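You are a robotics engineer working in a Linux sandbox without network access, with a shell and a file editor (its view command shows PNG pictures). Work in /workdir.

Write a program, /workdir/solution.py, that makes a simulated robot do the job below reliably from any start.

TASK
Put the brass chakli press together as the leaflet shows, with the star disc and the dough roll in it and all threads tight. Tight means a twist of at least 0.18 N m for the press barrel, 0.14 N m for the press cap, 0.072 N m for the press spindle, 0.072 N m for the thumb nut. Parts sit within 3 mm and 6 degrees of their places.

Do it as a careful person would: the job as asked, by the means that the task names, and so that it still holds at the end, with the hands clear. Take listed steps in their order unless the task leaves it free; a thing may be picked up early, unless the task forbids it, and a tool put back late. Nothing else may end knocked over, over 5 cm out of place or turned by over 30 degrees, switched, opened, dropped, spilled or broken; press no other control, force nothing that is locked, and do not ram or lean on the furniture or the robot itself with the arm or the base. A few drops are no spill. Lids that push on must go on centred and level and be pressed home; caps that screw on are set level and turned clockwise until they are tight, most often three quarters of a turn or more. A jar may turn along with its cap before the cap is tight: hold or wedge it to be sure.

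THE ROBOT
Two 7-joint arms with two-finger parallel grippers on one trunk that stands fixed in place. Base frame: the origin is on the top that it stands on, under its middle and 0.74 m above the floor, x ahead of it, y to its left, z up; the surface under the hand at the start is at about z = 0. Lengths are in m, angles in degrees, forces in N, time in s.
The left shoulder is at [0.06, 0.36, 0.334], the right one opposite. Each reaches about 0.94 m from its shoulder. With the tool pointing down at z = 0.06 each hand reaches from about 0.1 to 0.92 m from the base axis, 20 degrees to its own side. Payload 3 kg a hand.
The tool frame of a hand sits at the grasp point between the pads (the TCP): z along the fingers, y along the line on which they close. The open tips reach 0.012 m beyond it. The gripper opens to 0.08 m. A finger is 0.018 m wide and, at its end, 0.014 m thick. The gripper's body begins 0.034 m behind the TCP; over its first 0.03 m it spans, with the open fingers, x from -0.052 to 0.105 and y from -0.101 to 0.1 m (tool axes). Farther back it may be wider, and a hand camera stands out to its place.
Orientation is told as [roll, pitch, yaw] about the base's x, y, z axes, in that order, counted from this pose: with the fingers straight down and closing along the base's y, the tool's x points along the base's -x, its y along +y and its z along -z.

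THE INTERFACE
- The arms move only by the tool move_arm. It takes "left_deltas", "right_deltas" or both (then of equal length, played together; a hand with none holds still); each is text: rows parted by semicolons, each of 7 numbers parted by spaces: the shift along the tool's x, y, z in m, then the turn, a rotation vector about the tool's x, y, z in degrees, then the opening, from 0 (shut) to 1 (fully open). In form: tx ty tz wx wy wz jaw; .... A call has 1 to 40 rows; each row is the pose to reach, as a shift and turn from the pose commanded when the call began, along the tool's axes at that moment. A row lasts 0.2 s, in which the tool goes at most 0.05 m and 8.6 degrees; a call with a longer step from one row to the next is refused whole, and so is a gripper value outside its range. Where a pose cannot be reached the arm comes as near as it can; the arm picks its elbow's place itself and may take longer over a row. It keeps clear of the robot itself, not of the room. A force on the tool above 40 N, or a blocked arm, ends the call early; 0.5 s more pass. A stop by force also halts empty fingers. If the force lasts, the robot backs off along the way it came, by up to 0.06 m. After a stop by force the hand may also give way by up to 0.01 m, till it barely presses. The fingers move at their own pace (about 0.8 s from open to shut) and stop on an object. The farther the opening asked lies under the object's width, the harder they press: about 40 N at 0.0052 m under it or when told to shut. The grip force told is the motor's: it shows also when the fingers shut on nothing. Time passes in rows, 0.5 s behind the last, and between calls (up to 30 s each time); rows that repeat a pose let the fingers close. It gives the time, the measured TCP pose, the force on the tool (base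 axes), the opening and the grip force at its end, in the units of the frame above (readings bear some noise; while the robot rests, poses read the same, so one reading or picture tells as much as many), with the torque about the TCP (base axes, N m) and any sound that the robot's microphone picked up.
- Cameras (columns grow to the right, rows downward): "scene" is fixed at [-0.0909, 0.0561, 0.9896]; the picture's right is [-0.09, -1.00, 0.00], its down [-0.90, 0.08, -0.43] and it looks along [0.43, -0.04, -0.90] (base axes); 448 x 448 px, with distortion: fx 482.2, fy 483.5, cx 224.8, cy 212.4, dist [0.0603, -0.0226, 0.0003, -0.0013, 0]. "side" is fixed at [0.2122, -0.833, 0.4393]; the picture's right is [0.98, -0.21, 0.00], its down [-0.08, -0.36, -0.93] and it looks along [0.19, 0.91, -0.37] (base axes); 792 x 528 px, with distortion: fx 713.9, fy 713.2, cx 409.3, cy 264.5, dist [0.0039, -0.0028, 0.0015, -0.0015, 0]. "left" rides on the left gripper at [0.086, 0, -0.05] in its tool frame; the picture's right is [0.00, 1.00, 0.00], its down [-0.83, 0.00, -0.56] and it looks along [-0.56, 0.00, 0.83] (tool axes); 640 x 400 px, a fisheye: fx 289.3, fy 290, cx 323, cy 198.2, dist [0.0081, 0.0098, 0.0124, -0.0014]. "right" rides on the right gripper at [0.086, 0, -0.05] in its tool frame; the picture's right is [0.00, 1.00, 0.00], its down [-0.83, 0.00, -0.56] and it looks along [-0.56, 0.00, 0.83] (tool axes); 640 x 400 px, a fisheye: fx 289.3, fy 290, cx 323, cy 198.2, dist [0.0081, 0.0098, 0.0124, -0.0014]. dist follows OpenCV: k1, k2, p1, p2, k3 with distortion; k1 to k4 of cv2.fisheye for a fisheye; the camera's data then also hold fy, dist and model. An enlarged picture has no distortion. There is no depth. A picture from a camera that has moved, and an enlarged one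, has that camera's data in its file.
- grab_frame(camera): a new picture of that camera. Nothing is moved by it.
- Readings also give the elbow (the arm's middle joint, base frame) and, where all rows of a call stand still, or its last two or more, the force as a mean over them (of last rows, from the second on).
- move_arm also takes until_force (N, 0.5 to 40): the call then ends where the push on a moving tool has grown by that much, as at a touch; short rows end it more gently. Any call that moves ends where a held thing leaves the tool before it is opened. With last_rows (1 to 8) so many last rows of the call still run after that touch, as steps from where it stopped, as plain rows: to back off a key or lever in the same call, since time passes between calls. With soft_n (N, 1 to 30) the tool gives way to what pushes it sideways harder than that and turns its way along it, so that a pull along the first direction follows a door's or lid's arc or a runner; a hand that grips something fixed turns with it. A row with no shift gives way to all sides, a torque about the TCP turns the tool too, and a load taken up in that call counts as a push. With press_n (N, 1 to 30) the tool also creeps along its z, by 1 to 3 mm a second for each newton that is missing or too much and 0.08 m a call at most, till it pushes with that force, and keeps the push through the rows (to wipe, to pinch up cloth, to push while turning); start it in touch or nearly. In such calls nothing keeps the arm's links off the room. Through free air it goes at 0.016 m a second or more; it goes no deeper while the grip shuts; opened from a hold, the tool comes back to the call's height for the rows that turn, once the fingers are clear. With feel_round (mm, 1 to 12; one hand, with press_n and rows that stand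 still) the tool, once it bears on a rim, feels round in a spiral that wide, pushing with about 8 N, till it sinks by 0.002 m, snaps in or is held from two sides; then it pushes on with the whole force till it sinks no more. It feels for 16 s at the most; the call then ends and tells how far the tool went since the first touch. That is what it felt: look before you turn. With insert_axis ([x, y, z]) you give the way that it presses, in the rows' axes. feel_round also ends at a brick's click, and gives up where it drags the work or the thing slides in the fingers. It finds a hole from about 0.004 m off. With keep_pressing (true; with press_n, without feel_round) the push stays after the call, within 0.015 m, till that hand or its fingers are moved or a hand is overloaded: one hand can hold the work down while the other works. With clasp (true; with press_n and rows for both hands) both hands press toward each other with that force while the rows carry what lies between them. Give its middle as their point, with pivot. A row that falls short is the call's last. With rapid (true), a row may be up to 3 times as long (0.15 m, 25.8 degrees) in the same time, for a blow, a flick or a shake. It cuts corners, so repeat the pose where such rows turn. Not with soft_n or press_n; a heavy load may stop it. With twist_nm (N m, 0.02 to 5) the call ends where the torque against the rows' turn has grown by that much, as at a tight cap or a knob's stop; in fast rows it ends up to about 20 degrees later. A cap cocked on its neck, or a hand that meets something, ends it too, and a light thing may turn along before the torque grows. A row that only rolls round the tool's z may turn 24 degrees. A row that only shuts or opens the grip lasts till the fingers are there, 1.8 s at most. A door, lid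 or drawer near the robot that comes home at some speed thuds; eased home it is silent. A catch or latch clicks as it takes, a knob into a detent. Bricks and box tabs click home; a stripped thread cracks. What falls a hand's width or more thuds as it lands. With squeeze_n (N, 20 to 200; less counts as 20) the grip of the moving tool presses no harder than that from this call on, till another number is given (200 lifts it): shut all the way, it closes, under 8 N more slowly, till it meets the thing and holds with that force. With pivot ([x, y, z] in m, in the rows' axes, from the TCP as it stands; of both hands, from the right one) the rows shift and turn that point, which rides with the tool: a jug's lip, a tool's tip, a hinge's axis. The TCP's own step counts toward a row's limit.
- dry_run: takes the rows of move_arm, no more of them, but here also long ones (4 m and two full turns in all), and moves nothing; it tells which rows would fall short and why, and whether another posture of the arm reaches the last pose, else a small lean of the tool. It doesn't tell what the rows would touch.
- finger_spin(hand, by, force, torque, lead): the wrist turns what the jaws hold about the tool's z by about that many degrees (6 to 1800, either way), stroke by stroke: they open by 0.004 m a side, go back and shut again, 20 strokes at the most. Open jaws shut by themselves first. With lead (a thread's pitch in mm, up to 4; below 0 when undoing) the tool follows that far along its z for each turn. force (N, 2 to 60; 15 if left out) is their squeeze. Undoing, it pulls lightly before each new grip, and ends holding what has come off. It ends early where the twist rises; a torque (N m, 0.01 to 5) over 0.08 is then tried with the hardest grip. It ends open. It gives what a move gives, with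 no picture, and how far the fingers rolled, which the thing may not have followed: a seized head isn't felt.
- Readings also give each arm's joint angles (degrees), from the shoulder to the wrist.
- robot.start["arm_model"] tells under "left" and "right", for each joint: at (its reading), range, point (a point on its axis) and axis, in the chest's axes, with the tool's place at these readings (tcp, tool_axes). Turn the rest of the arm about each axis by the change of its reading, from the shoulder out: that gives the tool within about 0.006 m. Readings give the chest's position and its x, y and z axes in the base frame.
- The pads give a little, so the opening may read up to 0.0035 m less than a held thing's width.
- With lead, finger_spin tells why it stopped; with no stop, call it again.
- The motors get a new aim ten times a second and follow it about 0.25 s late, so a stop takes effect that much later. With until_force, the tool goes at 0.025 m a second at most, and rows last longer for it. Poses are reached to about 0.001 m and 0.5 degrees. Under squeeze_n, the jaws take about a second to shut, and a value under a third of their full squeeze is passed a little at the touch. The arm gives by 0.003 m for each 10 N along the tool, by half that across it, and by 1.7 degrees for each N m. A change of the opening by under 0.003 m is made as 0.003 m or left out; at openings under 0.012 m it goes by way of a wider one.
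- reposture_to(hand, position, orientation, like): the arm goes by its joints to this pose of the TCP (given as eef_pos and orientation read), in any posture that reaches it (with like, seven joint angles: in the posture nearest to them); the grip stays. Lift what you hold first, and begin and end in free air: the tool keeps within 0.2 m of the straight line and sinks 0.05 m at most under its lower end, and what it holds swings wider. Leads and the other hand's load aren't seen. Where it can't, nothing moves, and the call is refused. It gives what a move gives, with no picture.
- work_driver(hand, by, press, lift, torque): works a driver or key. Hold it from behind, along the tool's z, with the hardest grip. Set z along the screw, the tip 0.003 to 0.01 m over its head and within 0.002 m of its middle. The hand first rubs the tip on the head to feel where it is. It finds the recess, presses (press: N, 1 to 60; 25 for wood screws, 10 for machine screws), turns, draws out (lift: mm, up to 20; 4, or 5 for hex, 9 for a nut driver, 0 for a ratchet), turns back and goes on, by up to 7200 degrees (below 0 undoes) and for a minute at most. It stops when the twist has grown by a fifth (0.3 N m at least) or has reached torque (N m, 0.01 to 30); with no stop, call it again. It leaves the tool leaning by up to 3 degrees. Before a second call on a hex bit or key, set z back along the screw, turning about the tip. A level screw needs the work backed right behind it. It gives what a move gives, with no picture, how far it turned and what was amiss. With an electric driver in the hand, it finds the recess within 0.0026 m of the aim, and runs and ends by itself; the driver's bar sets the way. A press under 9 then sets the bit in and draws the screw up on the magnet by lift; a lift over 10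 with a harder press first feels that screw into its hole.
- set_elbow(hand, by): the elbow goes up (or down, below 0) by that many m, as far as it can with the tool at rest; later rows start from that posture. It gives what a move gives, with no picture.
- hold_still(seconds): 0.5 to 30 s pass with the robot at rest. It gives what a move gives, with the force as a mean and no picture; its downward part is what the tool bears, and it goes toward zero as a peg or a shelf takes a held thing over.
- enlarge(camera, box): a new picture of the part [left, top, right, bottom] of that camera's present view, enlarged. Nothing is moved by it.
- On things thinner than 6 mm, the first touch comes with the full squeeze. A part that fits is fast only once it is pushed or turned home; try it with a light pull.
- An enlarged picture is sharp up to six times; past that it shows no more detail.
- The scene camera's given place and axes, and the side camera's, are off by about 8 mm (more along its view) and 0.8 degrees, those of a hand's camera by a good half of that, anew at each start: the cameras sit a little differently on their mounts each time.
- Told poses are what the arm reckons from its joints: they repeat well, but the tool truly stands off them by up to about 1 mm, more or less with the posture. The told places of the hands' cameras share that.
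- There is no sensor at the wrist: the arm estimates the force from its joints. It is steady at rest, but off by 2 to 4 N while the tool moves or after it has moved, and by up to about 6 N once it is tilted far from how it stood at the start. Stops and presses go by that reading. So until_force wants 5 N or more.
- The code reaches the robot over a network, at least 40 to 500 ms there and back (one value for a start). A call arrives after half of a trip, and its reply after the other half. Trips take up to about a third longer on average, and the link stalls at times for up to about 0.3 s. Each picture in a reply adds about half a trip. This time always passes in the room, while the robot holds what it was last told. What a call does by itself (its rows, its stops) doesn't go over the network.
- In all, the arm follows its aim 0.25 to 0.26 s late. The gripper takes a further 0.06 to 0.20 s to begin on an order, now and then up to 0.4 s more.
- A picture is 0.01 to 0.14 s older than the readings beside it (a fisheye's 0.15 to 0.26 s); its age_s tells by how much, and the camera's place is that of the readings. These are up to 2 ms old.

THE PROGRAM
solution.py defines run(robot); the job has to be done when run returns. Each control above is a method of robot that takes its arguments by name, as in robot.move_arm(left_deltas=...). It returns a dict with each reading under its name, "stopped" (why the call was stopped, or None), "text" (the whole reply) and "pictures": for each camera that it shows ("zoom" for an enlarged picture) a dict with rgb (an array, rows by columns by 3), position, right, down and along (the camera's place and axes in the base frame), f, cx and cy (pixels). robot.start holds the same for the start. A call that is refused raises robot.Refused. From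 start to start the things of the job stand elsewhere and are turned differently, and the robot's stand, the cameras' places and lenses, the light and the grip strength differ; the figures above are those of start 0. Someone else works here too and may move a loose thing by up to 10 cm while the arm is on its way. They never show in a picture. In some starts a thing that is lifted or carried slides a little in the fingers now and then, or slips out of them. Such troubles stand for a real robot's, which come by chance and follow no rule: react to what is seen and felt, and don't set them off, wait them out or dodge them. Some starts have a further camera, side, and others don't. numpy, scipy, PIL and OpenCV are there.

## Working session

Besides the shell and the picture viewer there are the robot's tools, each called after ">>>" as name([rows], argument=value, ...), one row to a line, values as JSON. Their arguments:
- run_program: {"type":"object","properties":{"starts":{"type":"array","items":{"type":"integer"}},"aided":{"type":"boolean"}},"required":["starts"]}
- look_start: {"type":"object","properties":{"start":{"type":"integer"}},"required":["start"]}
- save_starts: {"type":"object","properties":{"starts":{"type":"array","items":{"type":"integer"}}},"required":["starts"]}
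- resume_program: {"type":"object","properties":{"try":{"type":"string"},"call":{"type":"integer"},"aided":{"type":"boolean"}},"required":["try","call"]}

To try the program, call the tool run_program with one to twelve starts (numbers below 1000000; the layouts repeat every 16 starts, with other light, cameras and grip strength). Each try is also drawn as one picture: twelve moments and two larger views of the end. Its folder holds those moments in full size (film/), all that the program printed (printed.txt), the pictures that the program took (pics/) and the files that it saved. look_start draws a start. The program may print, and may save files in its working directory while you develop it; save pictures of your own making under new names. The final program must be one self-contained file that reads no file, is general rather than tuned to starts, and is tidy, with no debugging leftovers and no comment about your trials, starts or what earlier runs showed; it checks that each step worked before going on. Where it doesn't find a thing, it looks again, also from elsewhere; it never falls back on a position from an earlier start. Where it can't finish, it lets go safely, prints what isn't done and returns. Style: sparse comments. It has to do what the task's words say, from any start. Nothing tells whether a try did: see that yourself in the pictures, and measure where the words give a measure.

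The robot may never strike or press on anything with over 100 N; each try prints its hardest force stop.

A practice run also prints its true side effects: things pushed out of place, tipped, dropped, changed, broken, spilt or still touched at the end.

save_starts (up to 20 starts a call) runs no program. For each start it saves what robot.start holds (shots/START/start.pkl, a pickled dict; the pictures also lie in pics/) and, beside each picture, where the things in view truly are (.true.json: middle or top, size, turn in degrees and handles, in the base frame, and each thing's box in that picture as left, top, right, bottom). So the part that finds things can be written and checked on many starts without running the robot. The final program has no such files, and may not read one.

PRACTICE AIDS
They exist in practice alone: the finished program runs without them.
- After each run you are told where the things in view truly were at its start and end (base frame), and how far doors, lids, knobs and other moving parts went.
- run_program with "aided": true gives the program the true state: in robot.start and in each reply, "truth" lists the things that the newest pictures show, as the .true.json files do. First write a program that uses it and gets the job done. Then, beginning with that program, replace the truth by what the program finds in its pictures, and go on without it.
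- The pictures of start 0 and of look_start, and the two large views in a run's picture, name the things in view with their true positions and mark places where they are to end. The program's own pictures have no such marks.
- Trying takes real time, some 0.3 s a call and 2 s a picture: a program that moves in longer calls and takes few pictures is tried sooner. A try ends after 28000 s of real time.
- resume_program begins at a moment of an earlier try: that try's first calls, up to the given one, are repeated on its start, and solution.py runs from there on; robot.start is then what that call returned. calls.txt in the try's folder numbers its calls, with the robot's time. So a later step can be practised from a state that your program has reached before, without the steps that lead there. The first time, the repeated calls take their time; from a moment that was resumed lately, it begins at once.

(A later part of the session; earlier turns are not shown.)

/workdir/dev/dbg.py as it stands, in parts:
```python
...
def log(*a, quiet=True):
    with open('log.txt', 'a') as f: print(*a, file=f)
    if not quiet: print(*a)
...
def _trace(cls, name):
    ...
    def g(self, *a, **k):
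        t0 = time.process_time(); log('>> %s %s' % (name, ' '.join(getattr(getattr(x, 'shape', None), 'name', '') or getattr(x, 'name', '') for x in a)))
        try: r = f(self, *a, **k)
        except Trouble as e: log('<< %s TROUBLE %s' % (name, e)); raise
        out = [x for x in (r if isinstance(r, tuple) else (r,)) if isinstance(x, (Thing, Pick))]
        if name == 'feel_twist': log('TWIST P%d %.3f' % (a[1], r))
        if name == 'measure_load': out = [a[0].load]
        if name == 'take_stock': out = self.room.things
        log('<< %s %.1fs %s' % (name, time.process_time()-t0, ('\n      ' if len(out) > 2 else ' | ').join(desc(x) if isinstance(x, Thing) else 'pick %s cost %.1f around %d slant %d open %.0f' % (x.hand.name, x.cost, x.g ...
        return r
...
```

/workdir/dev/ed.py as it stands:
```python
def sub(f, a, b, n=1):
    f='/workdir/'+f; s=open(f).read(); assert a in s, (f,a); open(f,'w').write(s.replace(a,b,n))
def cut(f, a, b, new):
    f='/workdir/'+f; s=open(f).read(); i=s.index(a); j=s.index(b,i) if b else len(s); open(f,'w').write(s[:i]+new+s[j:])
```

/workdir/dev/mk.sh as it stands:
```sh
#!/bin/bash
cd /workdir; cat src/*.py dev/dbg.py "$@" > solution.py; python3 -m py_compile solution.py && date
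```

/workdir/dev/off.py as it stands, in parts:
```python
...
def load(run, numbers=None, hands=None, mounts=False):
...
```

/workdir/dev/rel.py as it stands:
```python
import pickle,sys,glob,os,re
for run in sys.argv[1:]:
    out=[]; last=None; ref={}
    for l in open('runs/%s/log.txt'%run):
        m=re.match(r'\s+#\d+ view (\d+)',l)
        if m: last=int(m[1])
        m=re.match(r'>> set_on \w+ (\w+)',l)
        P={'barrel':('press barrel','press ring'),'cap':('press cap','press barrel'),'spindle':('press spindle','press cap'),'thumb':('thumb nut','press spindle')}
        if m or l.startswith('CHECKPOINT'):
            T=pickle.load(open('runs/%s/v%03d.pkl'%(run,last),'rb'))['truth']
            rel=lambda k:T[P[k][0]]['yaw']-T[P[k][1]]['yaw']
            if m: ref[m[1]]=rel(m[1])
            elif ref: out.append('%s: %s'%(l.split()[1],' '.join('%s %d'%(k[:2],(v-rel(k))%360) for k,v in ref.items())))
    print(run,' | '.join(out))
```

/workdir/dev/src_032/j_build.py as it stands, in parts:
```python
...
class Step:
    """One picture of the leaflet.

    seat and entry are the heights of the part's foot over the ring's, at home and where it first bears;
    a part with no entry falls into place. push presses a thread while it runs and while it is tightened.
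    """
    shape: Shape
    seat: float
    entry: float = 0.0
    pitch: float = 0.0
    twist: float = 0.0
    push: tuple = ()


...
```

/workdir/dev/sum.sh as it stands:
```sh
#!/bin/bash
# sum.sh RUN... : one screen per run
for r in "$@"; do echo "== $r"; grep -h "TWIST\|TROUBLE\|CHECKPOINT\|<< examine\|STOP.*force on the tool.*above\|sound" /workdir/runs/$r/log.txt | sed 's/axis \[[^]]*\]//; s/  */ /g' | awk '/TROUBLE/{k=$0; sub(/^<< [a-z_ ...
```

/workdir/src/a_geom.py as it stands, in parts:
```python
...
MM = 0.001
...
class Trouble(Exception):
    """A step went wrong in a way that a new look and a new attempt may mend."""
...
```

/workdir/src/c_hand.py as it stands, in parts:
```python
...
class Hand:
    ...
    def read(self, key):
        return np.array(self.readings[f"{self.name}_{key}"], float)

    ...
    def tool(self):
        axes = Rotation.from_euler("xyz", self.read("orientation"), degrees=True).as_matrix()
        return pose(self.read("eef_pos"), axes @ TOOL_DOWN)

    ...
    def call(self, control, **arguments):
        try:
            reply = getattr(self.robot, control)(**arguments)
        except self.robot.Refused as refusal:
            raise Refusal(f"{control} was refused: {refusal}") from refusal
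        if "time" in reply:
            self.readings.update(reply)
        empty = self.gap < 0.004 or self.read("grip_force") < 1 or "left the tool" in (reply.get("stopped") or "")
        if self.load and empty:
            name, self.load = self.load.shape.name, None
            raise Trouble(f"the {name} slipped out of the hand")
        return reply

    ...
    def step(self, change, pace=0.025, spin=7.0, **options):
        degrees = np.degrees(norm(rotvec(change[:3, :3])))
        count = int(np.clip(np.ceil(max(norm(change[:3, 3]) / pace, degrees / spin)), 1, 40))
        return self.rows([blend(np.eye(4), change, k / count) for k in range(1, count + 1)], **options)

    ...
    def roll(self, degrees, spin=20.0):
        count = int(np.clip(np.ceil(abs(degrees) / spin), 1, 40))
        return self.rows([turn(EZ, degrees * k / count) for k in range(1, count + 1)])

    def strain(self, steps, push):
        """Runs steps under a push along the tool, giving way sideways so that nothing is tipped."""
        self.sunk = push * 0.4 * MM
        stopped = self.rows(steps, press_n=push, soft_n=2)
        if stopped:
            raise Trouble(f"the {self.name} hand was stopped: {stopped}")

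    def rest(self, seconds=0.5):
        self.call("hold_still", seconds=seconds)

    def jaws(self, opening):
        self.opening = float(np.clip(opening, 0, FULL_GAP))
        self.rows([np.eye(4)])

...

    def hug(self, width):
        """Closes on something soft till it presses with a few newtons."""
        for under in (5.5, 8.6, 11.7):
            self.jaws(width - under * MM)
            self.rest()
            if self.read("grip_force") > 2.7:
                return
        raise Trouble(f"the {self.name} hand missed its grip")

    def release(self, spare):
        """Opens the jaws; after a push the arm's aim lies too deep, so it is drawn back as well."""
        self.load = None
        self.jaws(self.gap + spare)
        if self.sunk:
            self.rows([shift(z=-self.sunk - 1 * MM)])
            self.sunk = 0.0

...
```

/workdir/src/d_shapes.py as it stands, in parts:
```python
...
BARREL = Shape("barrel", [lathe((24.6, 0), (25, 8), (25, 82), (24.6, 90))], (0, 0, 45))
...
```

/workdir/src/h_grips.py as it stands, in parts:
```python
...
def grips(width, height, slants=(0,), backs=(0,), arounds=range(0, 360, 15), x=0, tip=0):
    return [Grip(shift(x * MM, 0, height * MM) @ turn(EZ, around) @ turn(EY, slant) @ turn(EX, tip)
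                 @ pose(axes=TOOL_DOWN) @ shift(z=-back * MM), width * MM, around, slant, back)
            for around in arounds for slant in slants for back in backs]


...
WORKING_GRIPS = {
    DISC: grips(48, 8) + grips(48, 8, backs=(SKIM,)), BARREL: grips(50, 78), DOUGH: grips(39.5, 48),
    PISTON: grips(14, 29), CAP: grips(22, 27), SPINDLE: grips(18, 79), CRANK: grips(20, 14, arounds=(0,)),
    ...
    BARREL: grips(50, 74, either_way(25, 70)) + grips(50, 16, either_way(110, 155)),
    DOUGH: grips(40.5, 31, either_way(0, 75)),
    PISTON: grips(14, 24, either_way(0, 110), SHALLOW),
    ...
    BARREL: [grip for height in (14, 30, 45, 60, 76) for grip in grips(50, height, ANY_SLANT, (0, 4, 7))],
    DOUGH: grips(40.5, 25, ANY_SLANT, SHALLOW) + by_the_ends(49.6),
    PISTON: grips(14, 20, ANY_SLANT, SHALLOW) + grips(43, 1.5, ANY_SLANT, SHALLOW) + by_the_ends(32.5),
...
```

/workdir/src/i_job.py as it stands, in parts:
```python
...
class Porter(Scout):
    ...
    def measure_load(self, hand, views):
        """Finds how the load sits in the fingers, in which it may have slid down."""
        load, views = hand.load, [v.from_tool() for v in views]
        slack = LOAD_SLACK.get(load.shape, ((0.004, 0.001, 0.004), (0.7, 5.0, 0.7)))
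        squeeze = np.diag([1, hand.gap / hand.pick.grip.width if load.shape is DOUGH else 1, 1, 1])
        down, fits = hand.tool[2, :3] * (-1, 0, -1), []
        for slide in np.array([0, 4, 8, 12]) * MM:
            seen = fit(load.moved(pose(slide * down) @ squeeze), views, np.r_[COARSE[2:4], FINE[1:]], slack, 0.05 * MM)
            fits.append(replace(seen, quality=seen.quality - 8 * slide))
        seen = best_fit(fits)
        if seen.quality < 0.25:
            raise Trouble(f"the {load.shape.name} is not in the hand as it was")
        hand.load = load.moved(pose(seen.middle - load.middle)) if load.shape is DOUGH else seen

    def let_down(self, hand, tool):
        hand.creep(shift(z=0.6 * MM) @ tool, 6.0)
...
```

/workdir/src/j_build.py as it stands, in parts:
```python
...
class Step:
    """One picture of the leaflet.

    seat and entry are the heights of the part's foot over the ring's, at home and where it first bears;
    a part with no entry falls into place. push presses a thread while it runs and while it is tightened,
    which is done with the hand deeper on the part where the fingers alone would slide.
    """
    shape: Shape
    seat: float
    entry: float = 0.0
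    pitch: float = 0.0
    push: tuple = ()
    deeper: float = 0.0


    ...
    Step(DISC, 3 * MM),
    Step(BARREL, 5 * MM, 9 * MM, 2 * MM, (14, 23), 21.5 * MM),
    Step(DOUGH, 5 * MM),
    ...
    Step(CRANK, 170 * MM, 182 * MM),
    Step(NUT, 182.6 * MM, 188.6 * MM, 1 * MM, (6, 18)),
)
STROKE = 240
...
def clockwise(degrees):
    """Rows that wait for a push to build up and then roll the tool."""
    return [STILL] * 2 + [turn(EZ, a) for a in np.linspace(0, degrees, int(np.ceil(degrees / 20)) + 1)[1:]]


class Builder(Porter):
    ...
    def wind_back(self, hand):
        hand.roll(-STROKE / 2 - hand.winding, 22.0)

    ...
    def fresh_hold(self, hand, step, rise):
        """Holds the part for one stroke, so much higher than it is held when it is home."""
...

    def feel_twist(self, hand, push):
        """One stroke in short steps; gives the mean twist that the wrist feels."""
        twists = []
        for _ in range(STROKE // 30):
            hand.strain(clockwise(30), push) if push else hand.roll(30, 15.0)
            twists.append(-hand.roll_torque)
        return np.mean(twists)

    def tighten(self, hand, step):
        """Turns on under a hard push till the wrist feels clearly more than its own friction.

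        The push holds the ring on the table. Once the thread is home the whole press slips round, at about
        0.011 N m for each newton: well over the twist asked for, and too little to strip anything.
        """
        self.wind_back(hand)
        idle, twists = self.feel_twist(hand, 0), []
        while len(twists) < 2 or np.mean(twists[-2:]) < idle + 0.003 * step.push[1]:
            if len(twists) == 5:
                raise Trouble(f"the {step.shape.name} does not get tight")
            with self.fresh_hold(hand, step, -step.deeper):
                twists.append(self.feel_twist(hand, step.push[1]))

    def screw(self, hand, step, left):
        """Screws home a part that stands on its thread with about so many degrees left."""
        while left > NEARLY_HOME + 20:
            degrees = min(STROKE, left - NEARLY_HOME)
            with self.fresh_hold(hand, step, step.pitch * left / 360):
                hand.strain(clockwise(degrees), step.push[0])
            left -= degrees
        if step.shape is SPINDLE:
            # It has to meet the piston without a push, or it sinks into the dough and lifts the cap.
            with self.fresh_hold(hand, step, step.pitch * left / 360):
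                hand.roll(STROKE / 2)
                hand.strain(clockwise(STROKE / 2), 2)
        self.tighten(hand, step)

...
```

```bash
cd /workdir && cat > /tmp/e1.py <<'EOF'
exec(open('/workdir/dev/ed.py').read())
J='src/j_build.py'
sub(J,'''    a part with no entry falls into place. push presses a thread while it runs and while it is tightened,
    which is done with the hand deeper on the part where the fingers alone would slide.
''','''    a part with no entry falls into place. push presses a thread while it runs and while it is tightened.
''')
sub(J,'''    deeper: float = 0.0
''','')
sub(J,'(14, 23), 21.5 * MM)','(13, 23))')
sub(J,'1 * MM, (6, 18))','1 * MM, (6, 11))')
cut(J,'    def feel_twist(','    def screw(','''    def feel_twist(self, hand, push):
        """One stroke in short steps, cut short if the fingers slide down; gives the twists that the wrist feels."""
        twists, lowest = [], hand.tool[2, 3] - 4 * MM
        while len(twists) < STROKE // 30 and hand.tool[2, 3] > lowest:
            hand.strain(clockwise(30), push) if push else hand.roll(30, 15.0)
            twists.append(-hand.roll_torque)
        return twists

    def tighten(self, hand, step):
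        """Turns on under a hard push till the wrist feels clearly more than its own friction.

        The push holds the ring on the table. Once the thread is home the whole press slips round, at about
        0.011 N m for each newton: well over the twist asked for, and too little to strip anything.
        """
        self.wind_back(hand)
        idle, twists, push = np.mean(self.feel_twist(hand, 0)), [], step.push[1]
        while len(twists) < 16 or np.mean(twists[-16:]) < idle + 0.003 * push:
            if len(twists) >= 40:
                raise Trouble(f"the {step.shape.name} does not get tight")
            with self.fresh_hold(hand, step, 0.0):
                if step.shape is BARREL:
                    # Only friction holds the smooth barrel; the cap's twist goes through it later as well.
                    push = float(np.clip(0.55 * hand.read("grip_force"), *step.push))
                twists += self.feel_twist(hand, push)

''')
H='src/c_hand.py'
sub(H,'''        empty = self.gap < 0.004 or self.read("grip_force") < 1 or "left the tool" in (reply.get("stopped") or "")
        if self.load and empty:
''','''        if self.load and (self.gap < 0.004 or "left the tool" in (reply.get("stopped") or "")):
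''')
cut(H,'    def hug(','    def release(','''    def hug(self, width):
        """Closes on something soft till it presses with a newton or two."""
        for under in (3.3, 6.4):
            self.jaws(width - under * MM)
            forces = []
            for _ in range(3):
                self.rest()
                forces.append(self.read("grip_force"))
            if np.mean(forces[1:]) > 0.7:
                return
        raise Trouble(f"the {self.name} hand missed its grip")

''')
sub(H,'-self.sunk - 1 * MM','-self.sunk - 4 * MM')
G='src/h_grips.py'
sub(G,'BARREL: grips(50, 78)','BARREL: grips(50, 81)')
sub(G,'DOUGH: grips(40.5, 31','DOUGH: grips(39.5, 31')
sub(G,'DOUGH: grips(40.5, 25','DOUGH: grips(39.5, 25')
I='src/i_job.py'
sub(I,'''        if seen.quality < 0.25:
            raise Trouble(f"the {load.shape.name} is not in the hand as it was")
''','''        if seen.quality < 0.25:
            if hand.read("grip_force") < 0.4:
                hand.load = None
            raise Trouble(f"the {load.shape.name} is not in the hand as it was")
''')
sub('dev/dbg.py',"log('TWIST P%d %.3f' % (a[1], r))","log('TWIST P%d n%d %.3f' % (a[1], len(r), np.mean(r)))")
EOF
python3 /tmp/e1.py && dev/mk.sh dev/full.py && cat src/g_motion.py
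```

```text
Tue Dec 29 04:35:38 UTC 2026


# ---------------------------------------------------------------- keeping clear

def hand_balls(gap):
    """The gripper as balls (x, y, z, radius) in the tool's frame; the pads come first."""
    half = gap / 2 / MM
    pads = [(x, side * (half + y), z, 3) for side in (-1, 1) for x in (-6, 0, 6) for y in (3, 11) for z in (9, 2, -5)]
    rest = [(x, side * (half + y), z, 7) for side in (-1, 1) for x in (-4, 4)
            for y, z in ((13, -13), (15, -21), (10, -29), (20, -29))]
    rest += [(x, y, -44, 10) for x in (-12, 12) for y in range(-91, 92, 14)]
    rest += [(x, y, z, 18) for y in range(-84, 85, 21) for z in (-55, -78, -100)
             for x in (np.interp(abs(y), (16, 84), (-34, -12)), np.interp(abs(y), (40, 84), (17, 11)))]
    rest += [(93, 0, -61, 25), (62, 0, -78, 12), (42, 0, -85, 12), (-40, 35, -135, 28), (-40, -35, -135, 28)]
    return np.array(pads + rest) * MM


PAD_BALLS = 36
POST = np.array([(0.02, 0, 0.04, 0.07), (0.035, 0, 0.09, 0.05)] + [(0, 0, z, 0.045) for z in np.arange(0.12, 0.9, 0.04)])


def between(points, radii, balls):
    squares = np.sum(points ** 2, -1)[..., None] + np.sum(balls[:, :3] ** 2, -1) - 2 * points @ balls[:, :3].T
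    return (np.sqrt(np.maximum(squares, 0)) - balls[:, 3]).min(axis=-1) - radii


class Room:
    """What is known to stand on the table, and the ways round it."""

    def __init__(self, hands):
        self.hands = hands
        self.leaflet = None
        self.boards, self.stands, self.things, self.press = [], [], [], []
        feet = [(*hand.arm.shoulder[:2], z, 0.104) for hand in hands for z in np.arange(0.0, 0.19, 0.03)]
        self.solid = np.vstack([POST, feet] + [hand.arm.column for hand in hands])
        self.barred = {hand: [] for hand in hands}
        self.setbacks, self.dice = 0, np.random.default_rng(0)

    def whim(self, size=None):
        """A chance cost, so that what has failed is not done again in just the same way."""
        return 0.5 * min(self.setbacks, 3) * self.dice.random(size)

    def workers(self):
        """The hands that can work at the press, each with a handicap: near its shoulder an arm folds up too far."""
        apart = {hand: norm((self.press[0].where[:3, 3] - hand.arm.shoulder)[:2]) for hand in self.hands}
        return {hand: 3 * ramp(distance, 0.45, 0.33) for hand, distance in apart.items() if distance > 0.33}

    def clearance(self, points, radii, skip=(), floor=True, extra=None):
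        """The least distance of each set of balls from the table, the robot's trunk and all things.

        An extra thing stands in for the known one of its shape.
        """
        radii = np.broadcast_to(radii, points.shape[:-1])
        room = np.minimum(points[..., 2] - radii if floor else np.inf, between(points, radii, self.solid))
        if self.leaflet is not None:
            unseen_corner = np.max([0.38 - points[..., 0], 0.55 - np.abs(points[..., 1]), points[..., 2] - 0.4], axis=0)
            behind_leaflet = self.leaflet.middle[0] + 0.09 - points[..., 0]
            room = np.minimum(room, np.minimum(unseen_corner, behind_leaflet) - radii)
        things = [t for t in self.things if extra is None or t.shape is not extra.shape]
        for thing in [self.leaflet, *self.boards, *self.stands, *things, extra, *self.press]:
            if thing is not None and thing.shape not in skip:
                near = norm(points - thing.middle) - radii < thing.shape.reach + 0.1
                room[near] = np.minimum(room[near], thing.distance(points[near]) - radii[near])
        return room.min(axis=-1)

    def tool_clearance(self, tools, gap, load=None, **options):
        balls = hand_balls(gap)
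        if load is not None:
            points = apply(load.where, load.shape.points[::9])
            balls = np.vstack([balls, np.column_stack([points, np.zeros(len(points))])])
        tools = np.asarray(tools)
        return np.concatenate([self.clearance(balls[:, :3] @ part[:, :3, :3].transpose(0, 2, 1) + part[:, None, :3, 3],
                                              balls[:, 3], **options) for part in np.array_split(tools, len(tools) // 200 + 1)])

    def arm_clearance(self, hand, postures, planning=False):
        """How far an arm stays from the room, itself and the other arm, which plans take as parked."""
        arm, other = hand.arm, hand.other
        idle = PARKED if planning else other.joints
        links, tools = arm.balls(postures), arm.forward(postures)
        balls = hand_balls(FULL_GAP)[PAD_BALLS::3]
        palm = balls[:, :3] @ tools[:, :3, :3].transpose(0, 2, 1) + tools[:, None, :3, 3]
        outer = arm.link_of > 3
        room = self.clearance(links[:, outer], arm.radii[outer])
        room = np.minimum(room, between(links, arm.radii, POST).min(axis=1))
        neighbour = np.vstack([np.c_[other.arm.balls(idle)[0], other.arm.radii],
                               np.c_[apply(other.arm.forward(idle)[0], balls[:, :3]), balls[:, 3]]])
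        for points, radii in ((links, arm.radii), (palm, balls[:, 3])):
            room = np.minimum(room, between(points, radii, neighbour).min(axis=1) - 0.012)
        inner = slice(0, 10)
        own = norm(palm[:, :, None] - links[:, None, inner]) - balls[:, 3, None] - arm.radii[inner]
        return np.minimum(room, own.min(axis=(1, 2)))

    def allowed(self, hand, postures):
        """Which postures are not among those that the arm has failed to get to."""
        return np.all(np.abs(postures[:, None] - np.reshape(self.barred[hand], (-1, 7))).max(axis=2) > 4, axis=1)

    def postures(self, hand, paths, near=None):
        """For each path of tool poses the easiest clear postures along it, and a cost (inf where there are none)."""
        paths = np.asarray(paths)
        q, cost = hand.arm.postures(paths[:, 0])
        kinds = cost.shape[1]
        q, cost = q.reshape(-1, 7), cost.ravel()
        if near is not None:
            cost = cost + norm((q - near) * (1, 1, 1, 1, 1, 1, 0.4)) / 150
        along = np.repeat(q[:, None], paths.shape[1], axis=1)
        for k in range(paths.shape[1]):
            live = np.flatnonzero(np.isfinite(cost))
            if len(live) == 0:
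                break
            if k:
                along[live, k], reached = hand.arm.solve(paths[live // kinds, k], along[live, k - 1], rounds=8)
                fine = reached & (hand.arm.margin(along[live, k]).min(axis=1) > 2.5)
                cost[live] += np.where(fine, np.maximum(0, hand.arm.strain(along[live, k]) - cost[live]), np.inf)
            room = self.arm_clearance(hand, along[live, k], planning=True)
            cost[live] += np.where((room > 0.004) & self.allowed(hand, along[live, k]), 1 - ramp(room, 0.004, 0.03), np.inf)
        best = cost.reshape(-1, kinds).argmin(axis=1) + kinds * np.arange(len(paths))
        return along[best], cost[best]

    def passable(self, hand, a, b, margin):
        count = int(np.abs(b - a).max() / 2.5) + 2
        postures = np.linspace(a, b, count)
        tools = hand.arm.forward(postures)
        places = tools[:, :3, 3]
        needed = np.minimum(margin + 0.1 * norm(places - places[0]), margin + 0.1 * norm(places - places[-1]))
        return bool(places[:, 2].min() > min(places[0, 2], places[-1, 2], 0.35) - 0.02
                    and np.all(self.tool_clearance(tools, hand.opening, hand.load) >= np.minimum(needed, 0.025))
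                    and np.all(self.arm_clearance(hand, postures) >= min(margin, 0.002)))

    def stops(self, hand, ends, scatter):
        """Clear postures that may lie on a way between two others: above and behind them, or at random round them."""
        arm, tools = hand.arm, hand.arm.forward(ends)
        if scatter:
            aside = [pose(offset) @ tool for tool in tools for offset in self.dice.normal((0, 0, 0.08), 0.08, (10, 3))]
            others = np.repeat(ends, 10, axis=0) + self.dice.normal(0, 20, (20, 7))
        else:
            aside = [shift(z=rise) @ tool @ shift(z=-back) for tool in tools
                     for rise, back in ((0.05, 0), (0.12, 0), (0.22, 0), (0, 0.08))]
            sides = (tools[:, 1, 3].mean(), *tools[:, 1, 3])
            found, cost = self.postures(hand, [[pointing_down((x, y, z), 0)] for x in (0.3, 0.42) for y in sides for z in (0.3, 0.42)])
            others = [PARKED] + [np.append(q[0, :6], ends[:, 6].mean()) for q in found[np.isfinite(cost)]]
        found, reached = arm.solve(np.array(aside), np.repeat(ends, len(aside) // 2, axis=0), 0.5, 20)
        found = np.vstack([found[reached], others])
        return found[(self.tool_clearance(arm.forward(found), hand.opening, hand.load) > 0.012) & self.allowed(hand, found)
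                     & (self.arm_clearance(hand, found) > 0.003) & (arm.margin(found).min(axis=1) > 3)]

    def route(self, hand, goal):
        """Postures that lead to the goal without a touch. A leg is checked only once it lies on the shortest way."""
        stops, clear, blocked = np.array([hand.joints, goal]), set(), []
        margin = min(0.008, self.tool_clearance(hand.arm.forward(stops), hand.opening, hand.load).min() - 0.002,
                     self.arm_clearance(hand, stops).min() - 0.002)
        for round_ in range(4):
            if round_:
                stops = np.vstack([stops, self.stops(hand, stops[:2], round_ > 1)])
            lengths = np.abs(stops[:, None] - stops).max(axis=2) + 25
            while len(blocked) < 600:
                for a, b in blocked:
                    lengths[a, b] = lengths[b, a] = np.inf
                after, way = dijkstra(lengths, indices=1, return_predecessors=True)[1], [0]
                while after[way[-1]] >= 0:
                    way.append(after[way[-1]])
                if len(way) == 1:
                    break
                for leg in zip(way, way[1:]):
                    if leg not in clear and not self.passable(hand, *stops[list(leg)], margin):
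                        blocked.append(leg)
                        break
                    clear.add(leg)
                else:
                    return stops[way[1:]]
        self.barred[hand].append(goal)
        raise Trouble(f"no clear way for the {hand.name} arm")

    def drive(self, hand, goal):
        if np.abs(goal - hand.joints).max() > (3.0 if goal is PARKED else 0.3):
            for posture in self.route(hand, goal):
                try:
                    hand.repose(posture)
                except Refusal:
                    self.barred[hand].append(posture)
                    raise

    def travel(self, hand, goal):
        self.drive(hand.other, PARKED)
        self.drive(hand, goal)

    def look(self, hand, points, margin):
        holders = [t for t in self.stands if t.shape is HOLDER]
        return hand.look(points, margin, [*self.things, *self.press, *holders])

    def circle(self, hand, tools, swing):
        """Two clear postures at the lowest of some tool poses, with the wrist rolled between them, or None."""
        paths = np.array([[tool @ turn(EZ, roll) for roll in (0, swing / 2, swing)] for tool in tools])
        near = self.tool_clearance(paths.reshape(-1, 4, 4), hand.opening, hand.load)
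        paths = paths[near.reshape(-1, 3).min(axis=1) > 0.012]
        if len(paths):
            postures, cost = self.postures(hand, paths, hand.joints)
            if np.isfinite(cost.min()):
                return postures[np.argmin(cost + 20 * paths[:, 0, 2, 3] + self.whim(len(cost))), [0, 2]]
        return None

    def vantage(self, hand, eyes, target):
        """The easiest clear posture in which the camera looks at the target from one of the given places."""
        tools = np.array([frame(eye, np.subtract(target, eye)) @ turn(EZ, roll) @ turn(EX, -10) @ inverse(LENS)
                          for eye in eyes for roll in range(0, 360, 30)])
        tools = tools[self.tool_clearance(tools, hand.opening, hand.load) > 0.02]
        if len(tools):
            found, cost = self.postures(hand, tools[:, None], hand.joints)
            cost = cost + (angle(tools[:, :3, 2], -EZ) / 45) ** 2
            if np.isfinite(cost.min()):
                return found[cost.argmin(), 0]
        raise Trouble(f"the {hand.name} camera cannot get to look there")
```

>>> run_program(starts=[9,4,5,11], aided=true)

```text
start 9: the program ran to its end; ended at 2289 s after 1426 calls; force stops 4, the hardest at 40 N; side effects: none; picture: runs/053_start9/film.png
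truly, at the start (base frame, m): press ring middle [0.285, 0.03, 0.007], turned -90.0 degrees; star disc middle [0.365, 0.245, 0.023], turned -90.0 degrees; dough roll middle [0.212, 0.251, 0.033], turned 168.0 degrees; press piston middle [0.284, 0.273, 0.025], turned -36.0 degrees; press crank middle [0.306, -0.337, 0.01], turned -173.0 degrees; press barrel middle [0.4, -0.101, 0.033], turned -60.0 degrees; press cap middle [0.232, -0.165, 0.022], turned -161.0 degrees; press spindle middle [0.36, -0.25, 0.059], turned 90.0 degrees; thumb nut middle [0.436, -0.169, 0.011], turned 97.0 degrees; chakli press leaflet middle [0.569, 0.067, 0.133], turned -91.0 degrees; sieve disc middle [0.365, 0.175, 0.023], turned -90.0 degrees; white crank board middle [0.305, -0.185, 0.022], turned -90.0 degrees; ribbon disc middle [0.365, 0.315, 0.023], turned -90.0 degrees; white disc board middle [0.305, 0.245, 0.011], turned -90.0 degrees; checked cloth middle [0.521, 0.495, 0.018], its own corners [[0.556, 0.396, 0.001], [0.459, 0.438, 0.001], [0.415, 0.445, 0.002], [0.58, 0.636, 0.004]], 29% lying open
truly, at the end (base frame, m): press ring middle [0.279, 0.021, 0.007], turned -77.0 degrees; star disc middle [0.28, 0.02, 0.004], turned 158.0 degrees; dough roll middle [0.282, 0.02, 0.03], turned 54.0 degrees; press piston middle [0.281, 0.021, 0.071], turned -130.0 degrees; press crank middle [0.308, 0.027, 0.191], turned 10.0 degrees; press barrel middle [0.279, 0.021, 0.05], turned -156.0 degrees; press cap middle [0.279, 0.021, 0.099], turned 6.0 degrees; press spindle middle [0.279, 0.021, 0.139], turned -75.0 degrees; thumb nut middle [0.279, 0.021, 0.191], turned 19.0 degrees
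Setback: the dough roll slipped out of the hand.
Setback: the piston is not in its place.
Setback: the left hand was stopped: stopped in row 3 (left hand): the force on the tool passed its limit at 40 N (the readings are from after the stop); the commanded pose is now the measured one.
Setback: the left hand was stopped: stopped in row 3 (left hand): the force on the tool passed its limit at 40 N (the readings are from after the stop); the commanded pose is now the measured one.
Setback: the left hand was stopped: stopped in row 1 (left hand): the force on the tool passed its limit at 40 N (the readings are from after the stop); the commanded pose is now the measured one.
Setback: the left hand was stopped: stopped in row 4 (left hand): the force on the tool passed its limit at 40 N (the readings are from after the stop); the commanded pose is now the measured one.
Setback: the crank slipped out of the hand.
Setback: the crank slipped out of the hand.
Setback: no clear way for the right arm.
Setback: the crank slipped out of the hand.
Setback: the thumb nut slipped out of the hand.
Setback: the thumb nut is not where it was.
Setback: the thumb nut does not get tight.
The press is together and its threads are tight.

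start 4: the program ran to its end; ended at 1541 s after 1007 calls; force stops 0; side effects: none; picture: runs/053_start4/film.png
truly, at the start (base frame, m): press ring middle [0.285, 0.03, 0.007], turned -90.0 degrees; star disc middle [0.365, 0.245, 0.023], turned -90.0 degrees; dough roll middle [0.278, 0.282, 0.033], turned -110.0 degrees; press piston middle [0.249, 0.353, 0.025], turned 41.0 degrees; press crank middle [0.19, -0.248, 0.03], turned 59.0 degrees; press barrel middle [0.325, -0.109, 0.033], turned 25.0 degrees; press cap middle [0.204, -0.097, 0.022], turned 91.0 degrees; press spindle middle [0.36, -0.25, 0.059], turned 90.0 degrees; thumb nut middle [0.394, -0.048, 0.011], turned 2.0 degrees; chakli press leaflet middle [0.549, -0.083, 0.133], turned -84.0 degrees; checked cloth middle [0.521, 0.495, 0.018], its own corners [[0.556, 0.396, 0.001], [0.459, 0.438, 0.001], [0.415, 0.445, 0.002], [0.58, 0.636, 0.004]], 29% lying open; ribbon disc middle [0.365, 0.315, 0.023], turned -90.0 degrees; sieve disc middle [0.365, 0.175, 0.023], turned -90.0 degrees; white disc board middle [0.305, 0.245, 0.011], turned -90.0 degrees; white crank board middle [0.305, -0.185, 0.022], turned -90.0 degrees
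truly, at the end (base frame, m): press ring middle [0.289, 0.02, 0.007], turned -106.0 degrees; star disc middle [0.289, 0.021, 0.004], turned 129.0 degrees; dough roll middle [0.289, 0.021, 0.03], turned 157.0 degrees; press piston middle [0.288, 0.019, 0.071], turned -96.0 degrees; press crank middle [0.316, 0.011, 0.191], turned -18.0 degrees; press barrel middle [0.289, 0.02, 0.05], turned 138.0 degrees; press cap middle [0.289, 0.02, 0.099], turned -38.0 degrees; press spindle middle [0.289, 0.02, 0.139], turned -107.0 degrees; thumb nut middle [0.289, 0.02, 0.191], turned 22.0 degrees
Setback: the thumb nut will not stand upright.
Setback: the thumb nut is not in the hand as it was.
The press is together and its threads are tight.

start 5: the program ran to its end; ended at 1367 s after 892 calls; force stops 0; side effects: none; picture: runs/053_start5/film.png
truly, at the start (base frame, m): press ring middle [0.285, 0.03, 0.007], turned -90.0 degrees; star disc middle [0.365, 0.245, 0.023], turned -90.0 degrees; dough roll middle [0.277, 0.426, 0.02], turned -4.0 degrees; press piston middle [0.188, 0.284, 0.023], turned -115.0 degrees; press crank middle [0.24, -0.316, 0.022], turned -178.0 degrees; press barrel middle [0.314, -0.081, 0.033], turned -46.0 degrees; press cap middle [0.224, -0.127, 0.022], turned -93.0 degrees; press spindle middle [0.36, -0.25, 0.059], turned 90.0 degrees; thumb nut middle [0.43, -0.132, 0.011], turned -92.0 degrees; chakli press leaflet middle [0.568, -0.035, 0.133], turned -85.0 degrees; white crank board middle [0.305, -0.185, 0.022], turned -90.0 degrees; sieve disc middle [0.365, 0.175, 0.023], turned -90.0 degrees; ribbon disc middle [0.365, 0.315, 0.023], turned -90.0 degrees; white disc board middle [0.305,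 0.245, 0.011], turned -90.0 degrees; checked cloth middle [0.521, 0.495, 0.018], its own corners [[0.556, 0.396, 0.001], [0.459, 0.438, 0.001], [0.415, 0.445, 0.002], [0.58, 0.635, 0.004]], 29% lying open
truly, at the end (base frame, m): press ring middle [0.29, 0.026, 0.007], turned -150.0 degrees; star disc middle [0.29, 0.026, 0.004], turned 88.0 degrees; dough roll middle [0.289, 0.029, 0.03], turned 135.0 degrees; press piston middle [0.29, 0.027, 0.071], turned 123.0 degrees; press crank middle [0.313, 0.009, 0.191], turned -37.0 degrees; press barrel middle [0.29, 0.026, 0.05], turned 146.0 degrees; press cap middle [0.29, 0.026, 0.098], turned 50.0 degrees; press spindle middle [0.29, 0.026, 0.139], turned -126.0 degrees; thumb nut middle [0.29, 0.026, 0.191], turned 112.0 degrees
Setback: the piston slipped out of the hand.
The press is together and its threads are tight.

start 11: the program ran to its end; ended at 2076 s after 1130 calls; force stops 1, the hardest at 40 N; side effects: none; picture: runs/053_start11/film.png
truly, at the start (base frame, m): press ring middle [0.235, -0.02, 0.007], turned -90.0 degrees; star disc middle [0.315, 0.195, 0.023], turned -90.0 degrees; dough roll middle [0.237, 0.372, 0.02], turned 12.0 degrees; press piston middle [0.139, 0.222, 0.023], turned -35.0 degrees; press crank middle [0.251, -0.318, 0.03], turned -50.0 degrees; press barrel middle [0.404, -0.268, 0.025], turned -1.0 degrees; press cap middle [0.154, -0.234, 0.022], turned 151.0 degrees; press spindle middle [0.31, -0.3, 0.059], turned 90.0 degrees; thumb nut middle [0.158, -0.167, 0.017], turned 31.0 degrees; chakli press leaflet middle [0.525, -0.074, 0.133], turned -92.0 degrees; sieve disc middle [0.315, 0.125, 0.023], turned -90.0 degrees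; white crank board middle [0.255, -0.235, 0.022], turned -90.0 degrees; ribbon disc middle [0.315, 0.265, 0.023], turned -90.0 degrees; white disc board middle [0.255, 0.195, 0.011], turned -90.0 degrees
truly, at the end (base frame, m): press ring middle [0.228, -0.024, 0.007], turned -93.0 degrees; star disc middle [0.228, -0.024, 0.004], turned 151.0 degrees; dough roll middle [0.228, -0.024, 0.03], turned -15.0 degrees; press piston middle [0.227, -0.025, 0.071], turned -133.0 degrees; press crank middle [0.223, -0.052, 0.191], turned -100.0 degrees; press barrel middle [0.228, -0.024, 0.05], turned -127.0 degrees; press cap middle [0.228, -0.024, 0.099], turned -15.0 degrees; press spindle middle [0.228, -0.024, 0.139], turned -98.0 degrees; thumb nut middle [0.228, -0.024, 0.191], turned -119.0 degrees
Setback: the right arm was stopped: stopped (right hand): the force on the tool passed its limit at 40 N (the readings are from after the stop); the commanded pose is now the measured one.
Setback: the dough roll slipped out of the hand.
Setback: the crank is not in the hand as it was.
Setback: the crank is not in the hand as it was.
The press is together and its threads are tight.
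```

```bash
cd /workdir; python3 dev/rel.py 053_start9 053_start4 053_start5 053_start11; dev/sum.sh 053_start9 053_start4 | cut -c1-130
```

```text
053_start9 barrel: ba 1 | dough: ba 1 | piston: ba 1 | cap: ba 9 ca 0 | spindle: ba 9 ca 0 sp 80 | crank: ba 9 ca 0 sp 79 | thumb: ba 11 ca 0 sp 80 th 66
053_start4 barrel: ba 4 | dough: ba 5 | piston: ba 5 | cap: ba 10 ca 0 | spindle: ba 11 ca 0 sp 45 | crank: ba 11 ca 0 sp 44 | thumb: ba 11 ca 0 sp 44 th 16
053_start5 barrel: ba 5 | dough: ba 6 | piston: ba 6 | cap: ba 10 ca 1 | spindle: ba 11 ca 1 sp 44 | crank: ba 11 ca 1 sp 42 | thumb: ba 11 ca 1 sp 45 th 14
053_start11 barrel: ba 4 | dough: ba 4 | piston: ba 4 | cap: ba 6 ca 359 | spindle: ba 5 ca 0 sp 46 | crank: ba 6 ca 359 sp 45 | thumb: ba 5 ca 0 sp 46 th 36
== 053_start9
CHECKPOINT known call 66 t 91.9
<< examine 1.3s star disc foot [286.3 37. 2.5] lean 0.0 head 0.0 q 0.00
CHECKPOINT star call 108 t 148.9
TWIST P0 n8 0.020
TWIST P13 n3 0.129
TWIST P13 n2 0.146
TWIST P13 n3 0.011
TWIST P14 n2 0.091
TWIST P13 n2 0.105
TWIST P13 n2 0.090
TWIST P13 n2 0.130
<< examine 0.3s barrel foot [285.8 33.3 5. ] lean 0.0 head -0.6 q 0.83
CHECKPOINT barrel call 252 t 368.2
<< come_down TROUBLE the dough roll slipped out of the hand
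<< examine 0.3s dough roll foot [285.9 33.3 3.5] lean 0.0 head 0.0 q 0.73
<< examine 0.3s dough roll foot [285.9 33.3 3. ] lean 0.0 head 0.0 q 0.66
CHECKPOINT dough call 297 t 430.6
<< examine 0.3s piston foot [286. 33.5 62.6] lean 0.0 head 0.0 q 0.28
<< examine 0.2s piston foot [286. 33.5 64.1] lean 0.0 head 0.0 q 0.27
<< examine 0.3s piston foot [288.1 42. 55.6] lean 0.0 head 0.0 q 0.37
<< examine 0.2s piston foot [288.1 42. 55.6] lean 0.0 head 0.0 q 0.40
CHECKPOINT piston call 383 t 560.7
TWIST P0 n8 -0.027
TWIST P24 n8 0.185
<< feel_twist TROUBLE the left hand was stopped: stopped in row 3 (left hand): the force on the tool passed its limit at 40 N (the
<< examine 0.3s cap foot [287.2 40.2 85.4] lean 0.0 head -0.1 q 0.90
TWIST P0 n8 0.043
TWIST P24 n8 0.265
<< feel_twist TROUBLE the left hand was stopped: stopped in row 3 (left hand): the force on the tool passed its limit at 40 N (the
<< examine 0.5s cap foot [288.5 36.3 85.5] lean 0.0 head 1.1 q 0.92
TWIST P0 n8 0.005
TWIST P24 n8 0.199
<< feel_twist TROUBLE the left hand was stopped: stopped in row 1 (left hand): the force on the tool passed its limit at 40 N (the
<< examine 0.3s cap foot [288.9 37.6 85.3] lean 0.0 head -0.4 q 0.92
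TWIST P0 n8 0.056
<< feel_twist TROUBLE the left hand was stopped: stopped in row 4 (left hand): the force on the tool passed its limit at 40 N (the
<< examine 0.4s cap foot [288. 34.5 85.1] lean 0.0 head -0.2 q 0.96
TWIST P0 n8 0.086
TWIST P24 n8 0.275
TWIST P24 n8 0.256
<< examine 0.4s cap foot [286.4 33.4 85.3] lean 0.0 head -0.1 q 0.79
CHECKPOINT cap call 644 t 950.0
TWIST P0 n8 0.053
TWIST P18 n8 0.216
TWIST P18 n1 0.128
TWIST P18 n8 0.191
<< examine 0.6s spindle foot [282.9 32. 87.5] lean 0.0 head -1.8 q 0.84
CHECKPOINT spindle call 768 t 1163.2
<< pick_up TROUBLE the crank slipped out of the hand
<< pick_up TROUBLE no clear way for the right arm
<< pick_up TROUBLE the crank slipped out of the hand
<< examine 4.4s crank foot [281.9 30.6 168.7] lean 0.0 head 18.7 q 0.68
CHECKPOINT crank call 1005 t 1589.0
<< set_down TROUBLE the thumb nut slipped out of the hand
<< pick_up TROUBLE the thumb nut is not where it was
TWIST P0 n8 0.068
TWIST P11 n8 0.075
TWIST P11 n8 0.087
TWIST P11 n8 0.082
TWIST P11 n8 0.061
TWIST P11 n8 0.106
<< tighten TROUBLE the thumb nut does not get tight
<< examine 0.4s thumb nut foot [277.7 24.6 183.4] lean 0.0 head -1.3 q 0.89
TWIST P0 n8 0.016
TWIST P11 n8 0.073
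TWIST P11 n4 0.099
TWIST P11 n8 0.142
<< examine 0.5s thumb nut foot [279.4 21.7 183. ] lean 0.0 head -2.6 q 0.88
CHECKPOINT thumb call 1423 t 2283.7
== 053_start4
CHECKPOINT known call 66 t 87.2
<< examine 1.2s star disc foot [285.8 30.8 2.5] lean 0.0 head 0.0 q 0.00
CHECKPOINT star call 108 t 140.2
TWIST P0 n8 0.019
TWIST P19 n8 0.060
TWIST P19 n8 0.108
<< examine 0.5s barrel foot [281.8 28.9 5.1] lean 0.0 head -1.0 q 0.81
CHECKPOINT barrel call 240 t 360.1
<< examine 0.3s dough roll foot [282.7 29.7 2.5] lean 0.0 head 0.0 q 0.76
CHECKPOINT dough call 289 t 425.4
<< examine 0.3s piston foot [282.6 29.3 55.6] lean 0.0 head 0.0 q 0.44
CHECKPOINT piston call 333 t 482.7
TWIST P0 n8 0.074
TWIST P24 n8 0.236
TWIST P24 n8 0.240
<< examine 0.7s cap foot [284.5 24.7 85.2] lean 0.0 head -1.7 q 0.86
CHECKPOINT cap call 428 t 628.2
TWIST P0 n8 0.006
TWIST P18 n8 0.163
TWIST P18 n8 0.157
<< examine 0.4s spindle foot [287.9 21. 88. ] lean 0.0 head 3.0 q 0.60
CHECKPOINT spindle call 545 t 809.1
<< examine 2.5s crank foot [287.1 20.3 170.2] lean 0.0 head 16.7 q 0.75
CHECKPOINT crank call 618 t 920.9
<< fetch TROUBLE the thumb nut will not stand upright
<< measure_load TROUBLE the thumb nut is not in the hand as it was
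TWIST P0 n8 0.040
TWIST P11 n8 0.173
TWIST P11 n8 0.161
<< examine 0.5s thumb nut foot [288.3 20.1 183.1] lean 0.0 head 1.2 q 0.91
CHECKPOINT thumb call 1004 t 1535.3
```

```bash
cd /workdir && dev/sum.sh 053_start5 053_start11 | cut -c1-130
```

```text
== 053_start5
CHECKPOINT known call 66 t 89.7
<< examine 1.2s star disc foot [285.2 29.5 3. ] lean 0.0 head 0.0 q 0.00
CHECKPOINT star call 108 t 143.7
TWIST P0 n8 0.043
TWIST P22 n8 0.180
TWIST P23 n8 0.121
<< examine 0.3s barrel foot [288.8 30.6 4.9] lean 0.0 head -0.5 q 0.81
CHECKPOINT barrel call 228 t 334.6
<< examine 0.3s dough roll foot [288.5 30.4 5.5] lean 0.0 head 0.0 q 0.26
CHECKPOINT dough call 305 t 441.3
<< pick_up TROUBLE the piston slipped out of the hand
<< examine 0.4s piston foot [288.8 31.5 54.1] lean 0.0 head 0.0 q 0.45
CHECKPOINT piston call 415 t 608.9
TWIST P0 n8 -0.040
TWIST P24 n8 0.184
TWIST P24 n8 0.205
<< examine 0.5s cap foot [289.3 28.2 85.2] lean 0.0 head -2.7 q 0.95
CHECKPOINT cap call 509 t 754.6
TWIST P0 n8 -0.030
TWIST P18 n8 0.159
TWIST P18 n8 0.137
<< examine 0.5s spindle foot [289.1 26.5 87.7] lean 0.0 head 0.2 q 0.81
CHECKPOINT spindle call 626 t 939.2
<< examine 2.5s crank foot [287.9 26.2 169.3] lean 0.0 head 17.4 q 0.64
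CHECKPOINT crank call 699 t 1050.3
TWIST P0 n8 0.006
TWIST P11 n8 0.111
TWIST P11 n8 0.106
<< examine 0.5s thumb nut foot [289.4 26.4 182.7] lean 0.0 head -0.2 q 0.91
CHECKPOINT thumb call 889 t 1361.8
== 053_start11
CHECKPOINT known call 66 t 111.3
<< examine 1.3s star disc foot [236. -21.6 3. ] lean 0.0 head 0.0 q 0.00
CHECKPOINT star call 108 t 176.9
<< set_down TROUBLE the right arm was stopped: stopped (right hand): the force on the tool passed its limit at 40 N (the readings 
TWIST P0 n8 -0.028
TWIST P17 n8 0.142
TWIST P18 n8 0.135
<< examine 0.4s barrel foot [229.2 -18.5 5.4] lean 0.0 head -0.8 q 0.81
CHECKPOINT barrel call 285 t 509.6
<< pick_up TROUBLE the dough roll slipped out of the hand
<< examine 0.3s dough roll foot [229.4 -18.7 2.5] lean 0.0 head 0.0 q 0.63
CHECKPOINT dough call 435 t 768.9
<< examine 0.4s piston foot [229.3 -18.4 56.1] lean 0.0 head 0.0 q 0.40
CHECKPOINT piston call 509 t 896.1
TWIST P0 n8 0.051
TWIST P24 n8 0.335
TWIST P24 n8 0.210
<< examine 0.6s cap foot [226.7 -19.6 85.2] lean 0.0 head 0.2 q 0.82
CHECKPOINT cap call 630 t 1116.6
TWIST P0 n8 0.009
TWIST P18 n8 0.177
TWIST P18 n8 0.257
<< examine 0.6s spindle foot [227.7 -21.2 88.5] lean 0.0 head 2.2 q 0.58
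CHECKPOINT spindle call 748 t 1329.3
<< measure_load TROUBLE the crank is not in the hand as it was
<< examine 3.0s crank foot [227. -21.7 170.3] lean 0.0 head -69.7 q 0.59
CHECKPOINT crank call 999 t 1835.2
TWIST P0 n8 0.036
TWIST P11 n8 0.087
TWIST P11 n8 0.161
<< examine 0.4s thumb nut foot [228.3 -23.9 183.4] lean 0.0 head 1.2 q 0.84
CHECKPOINT thumb call 1127 t 2069.7
```

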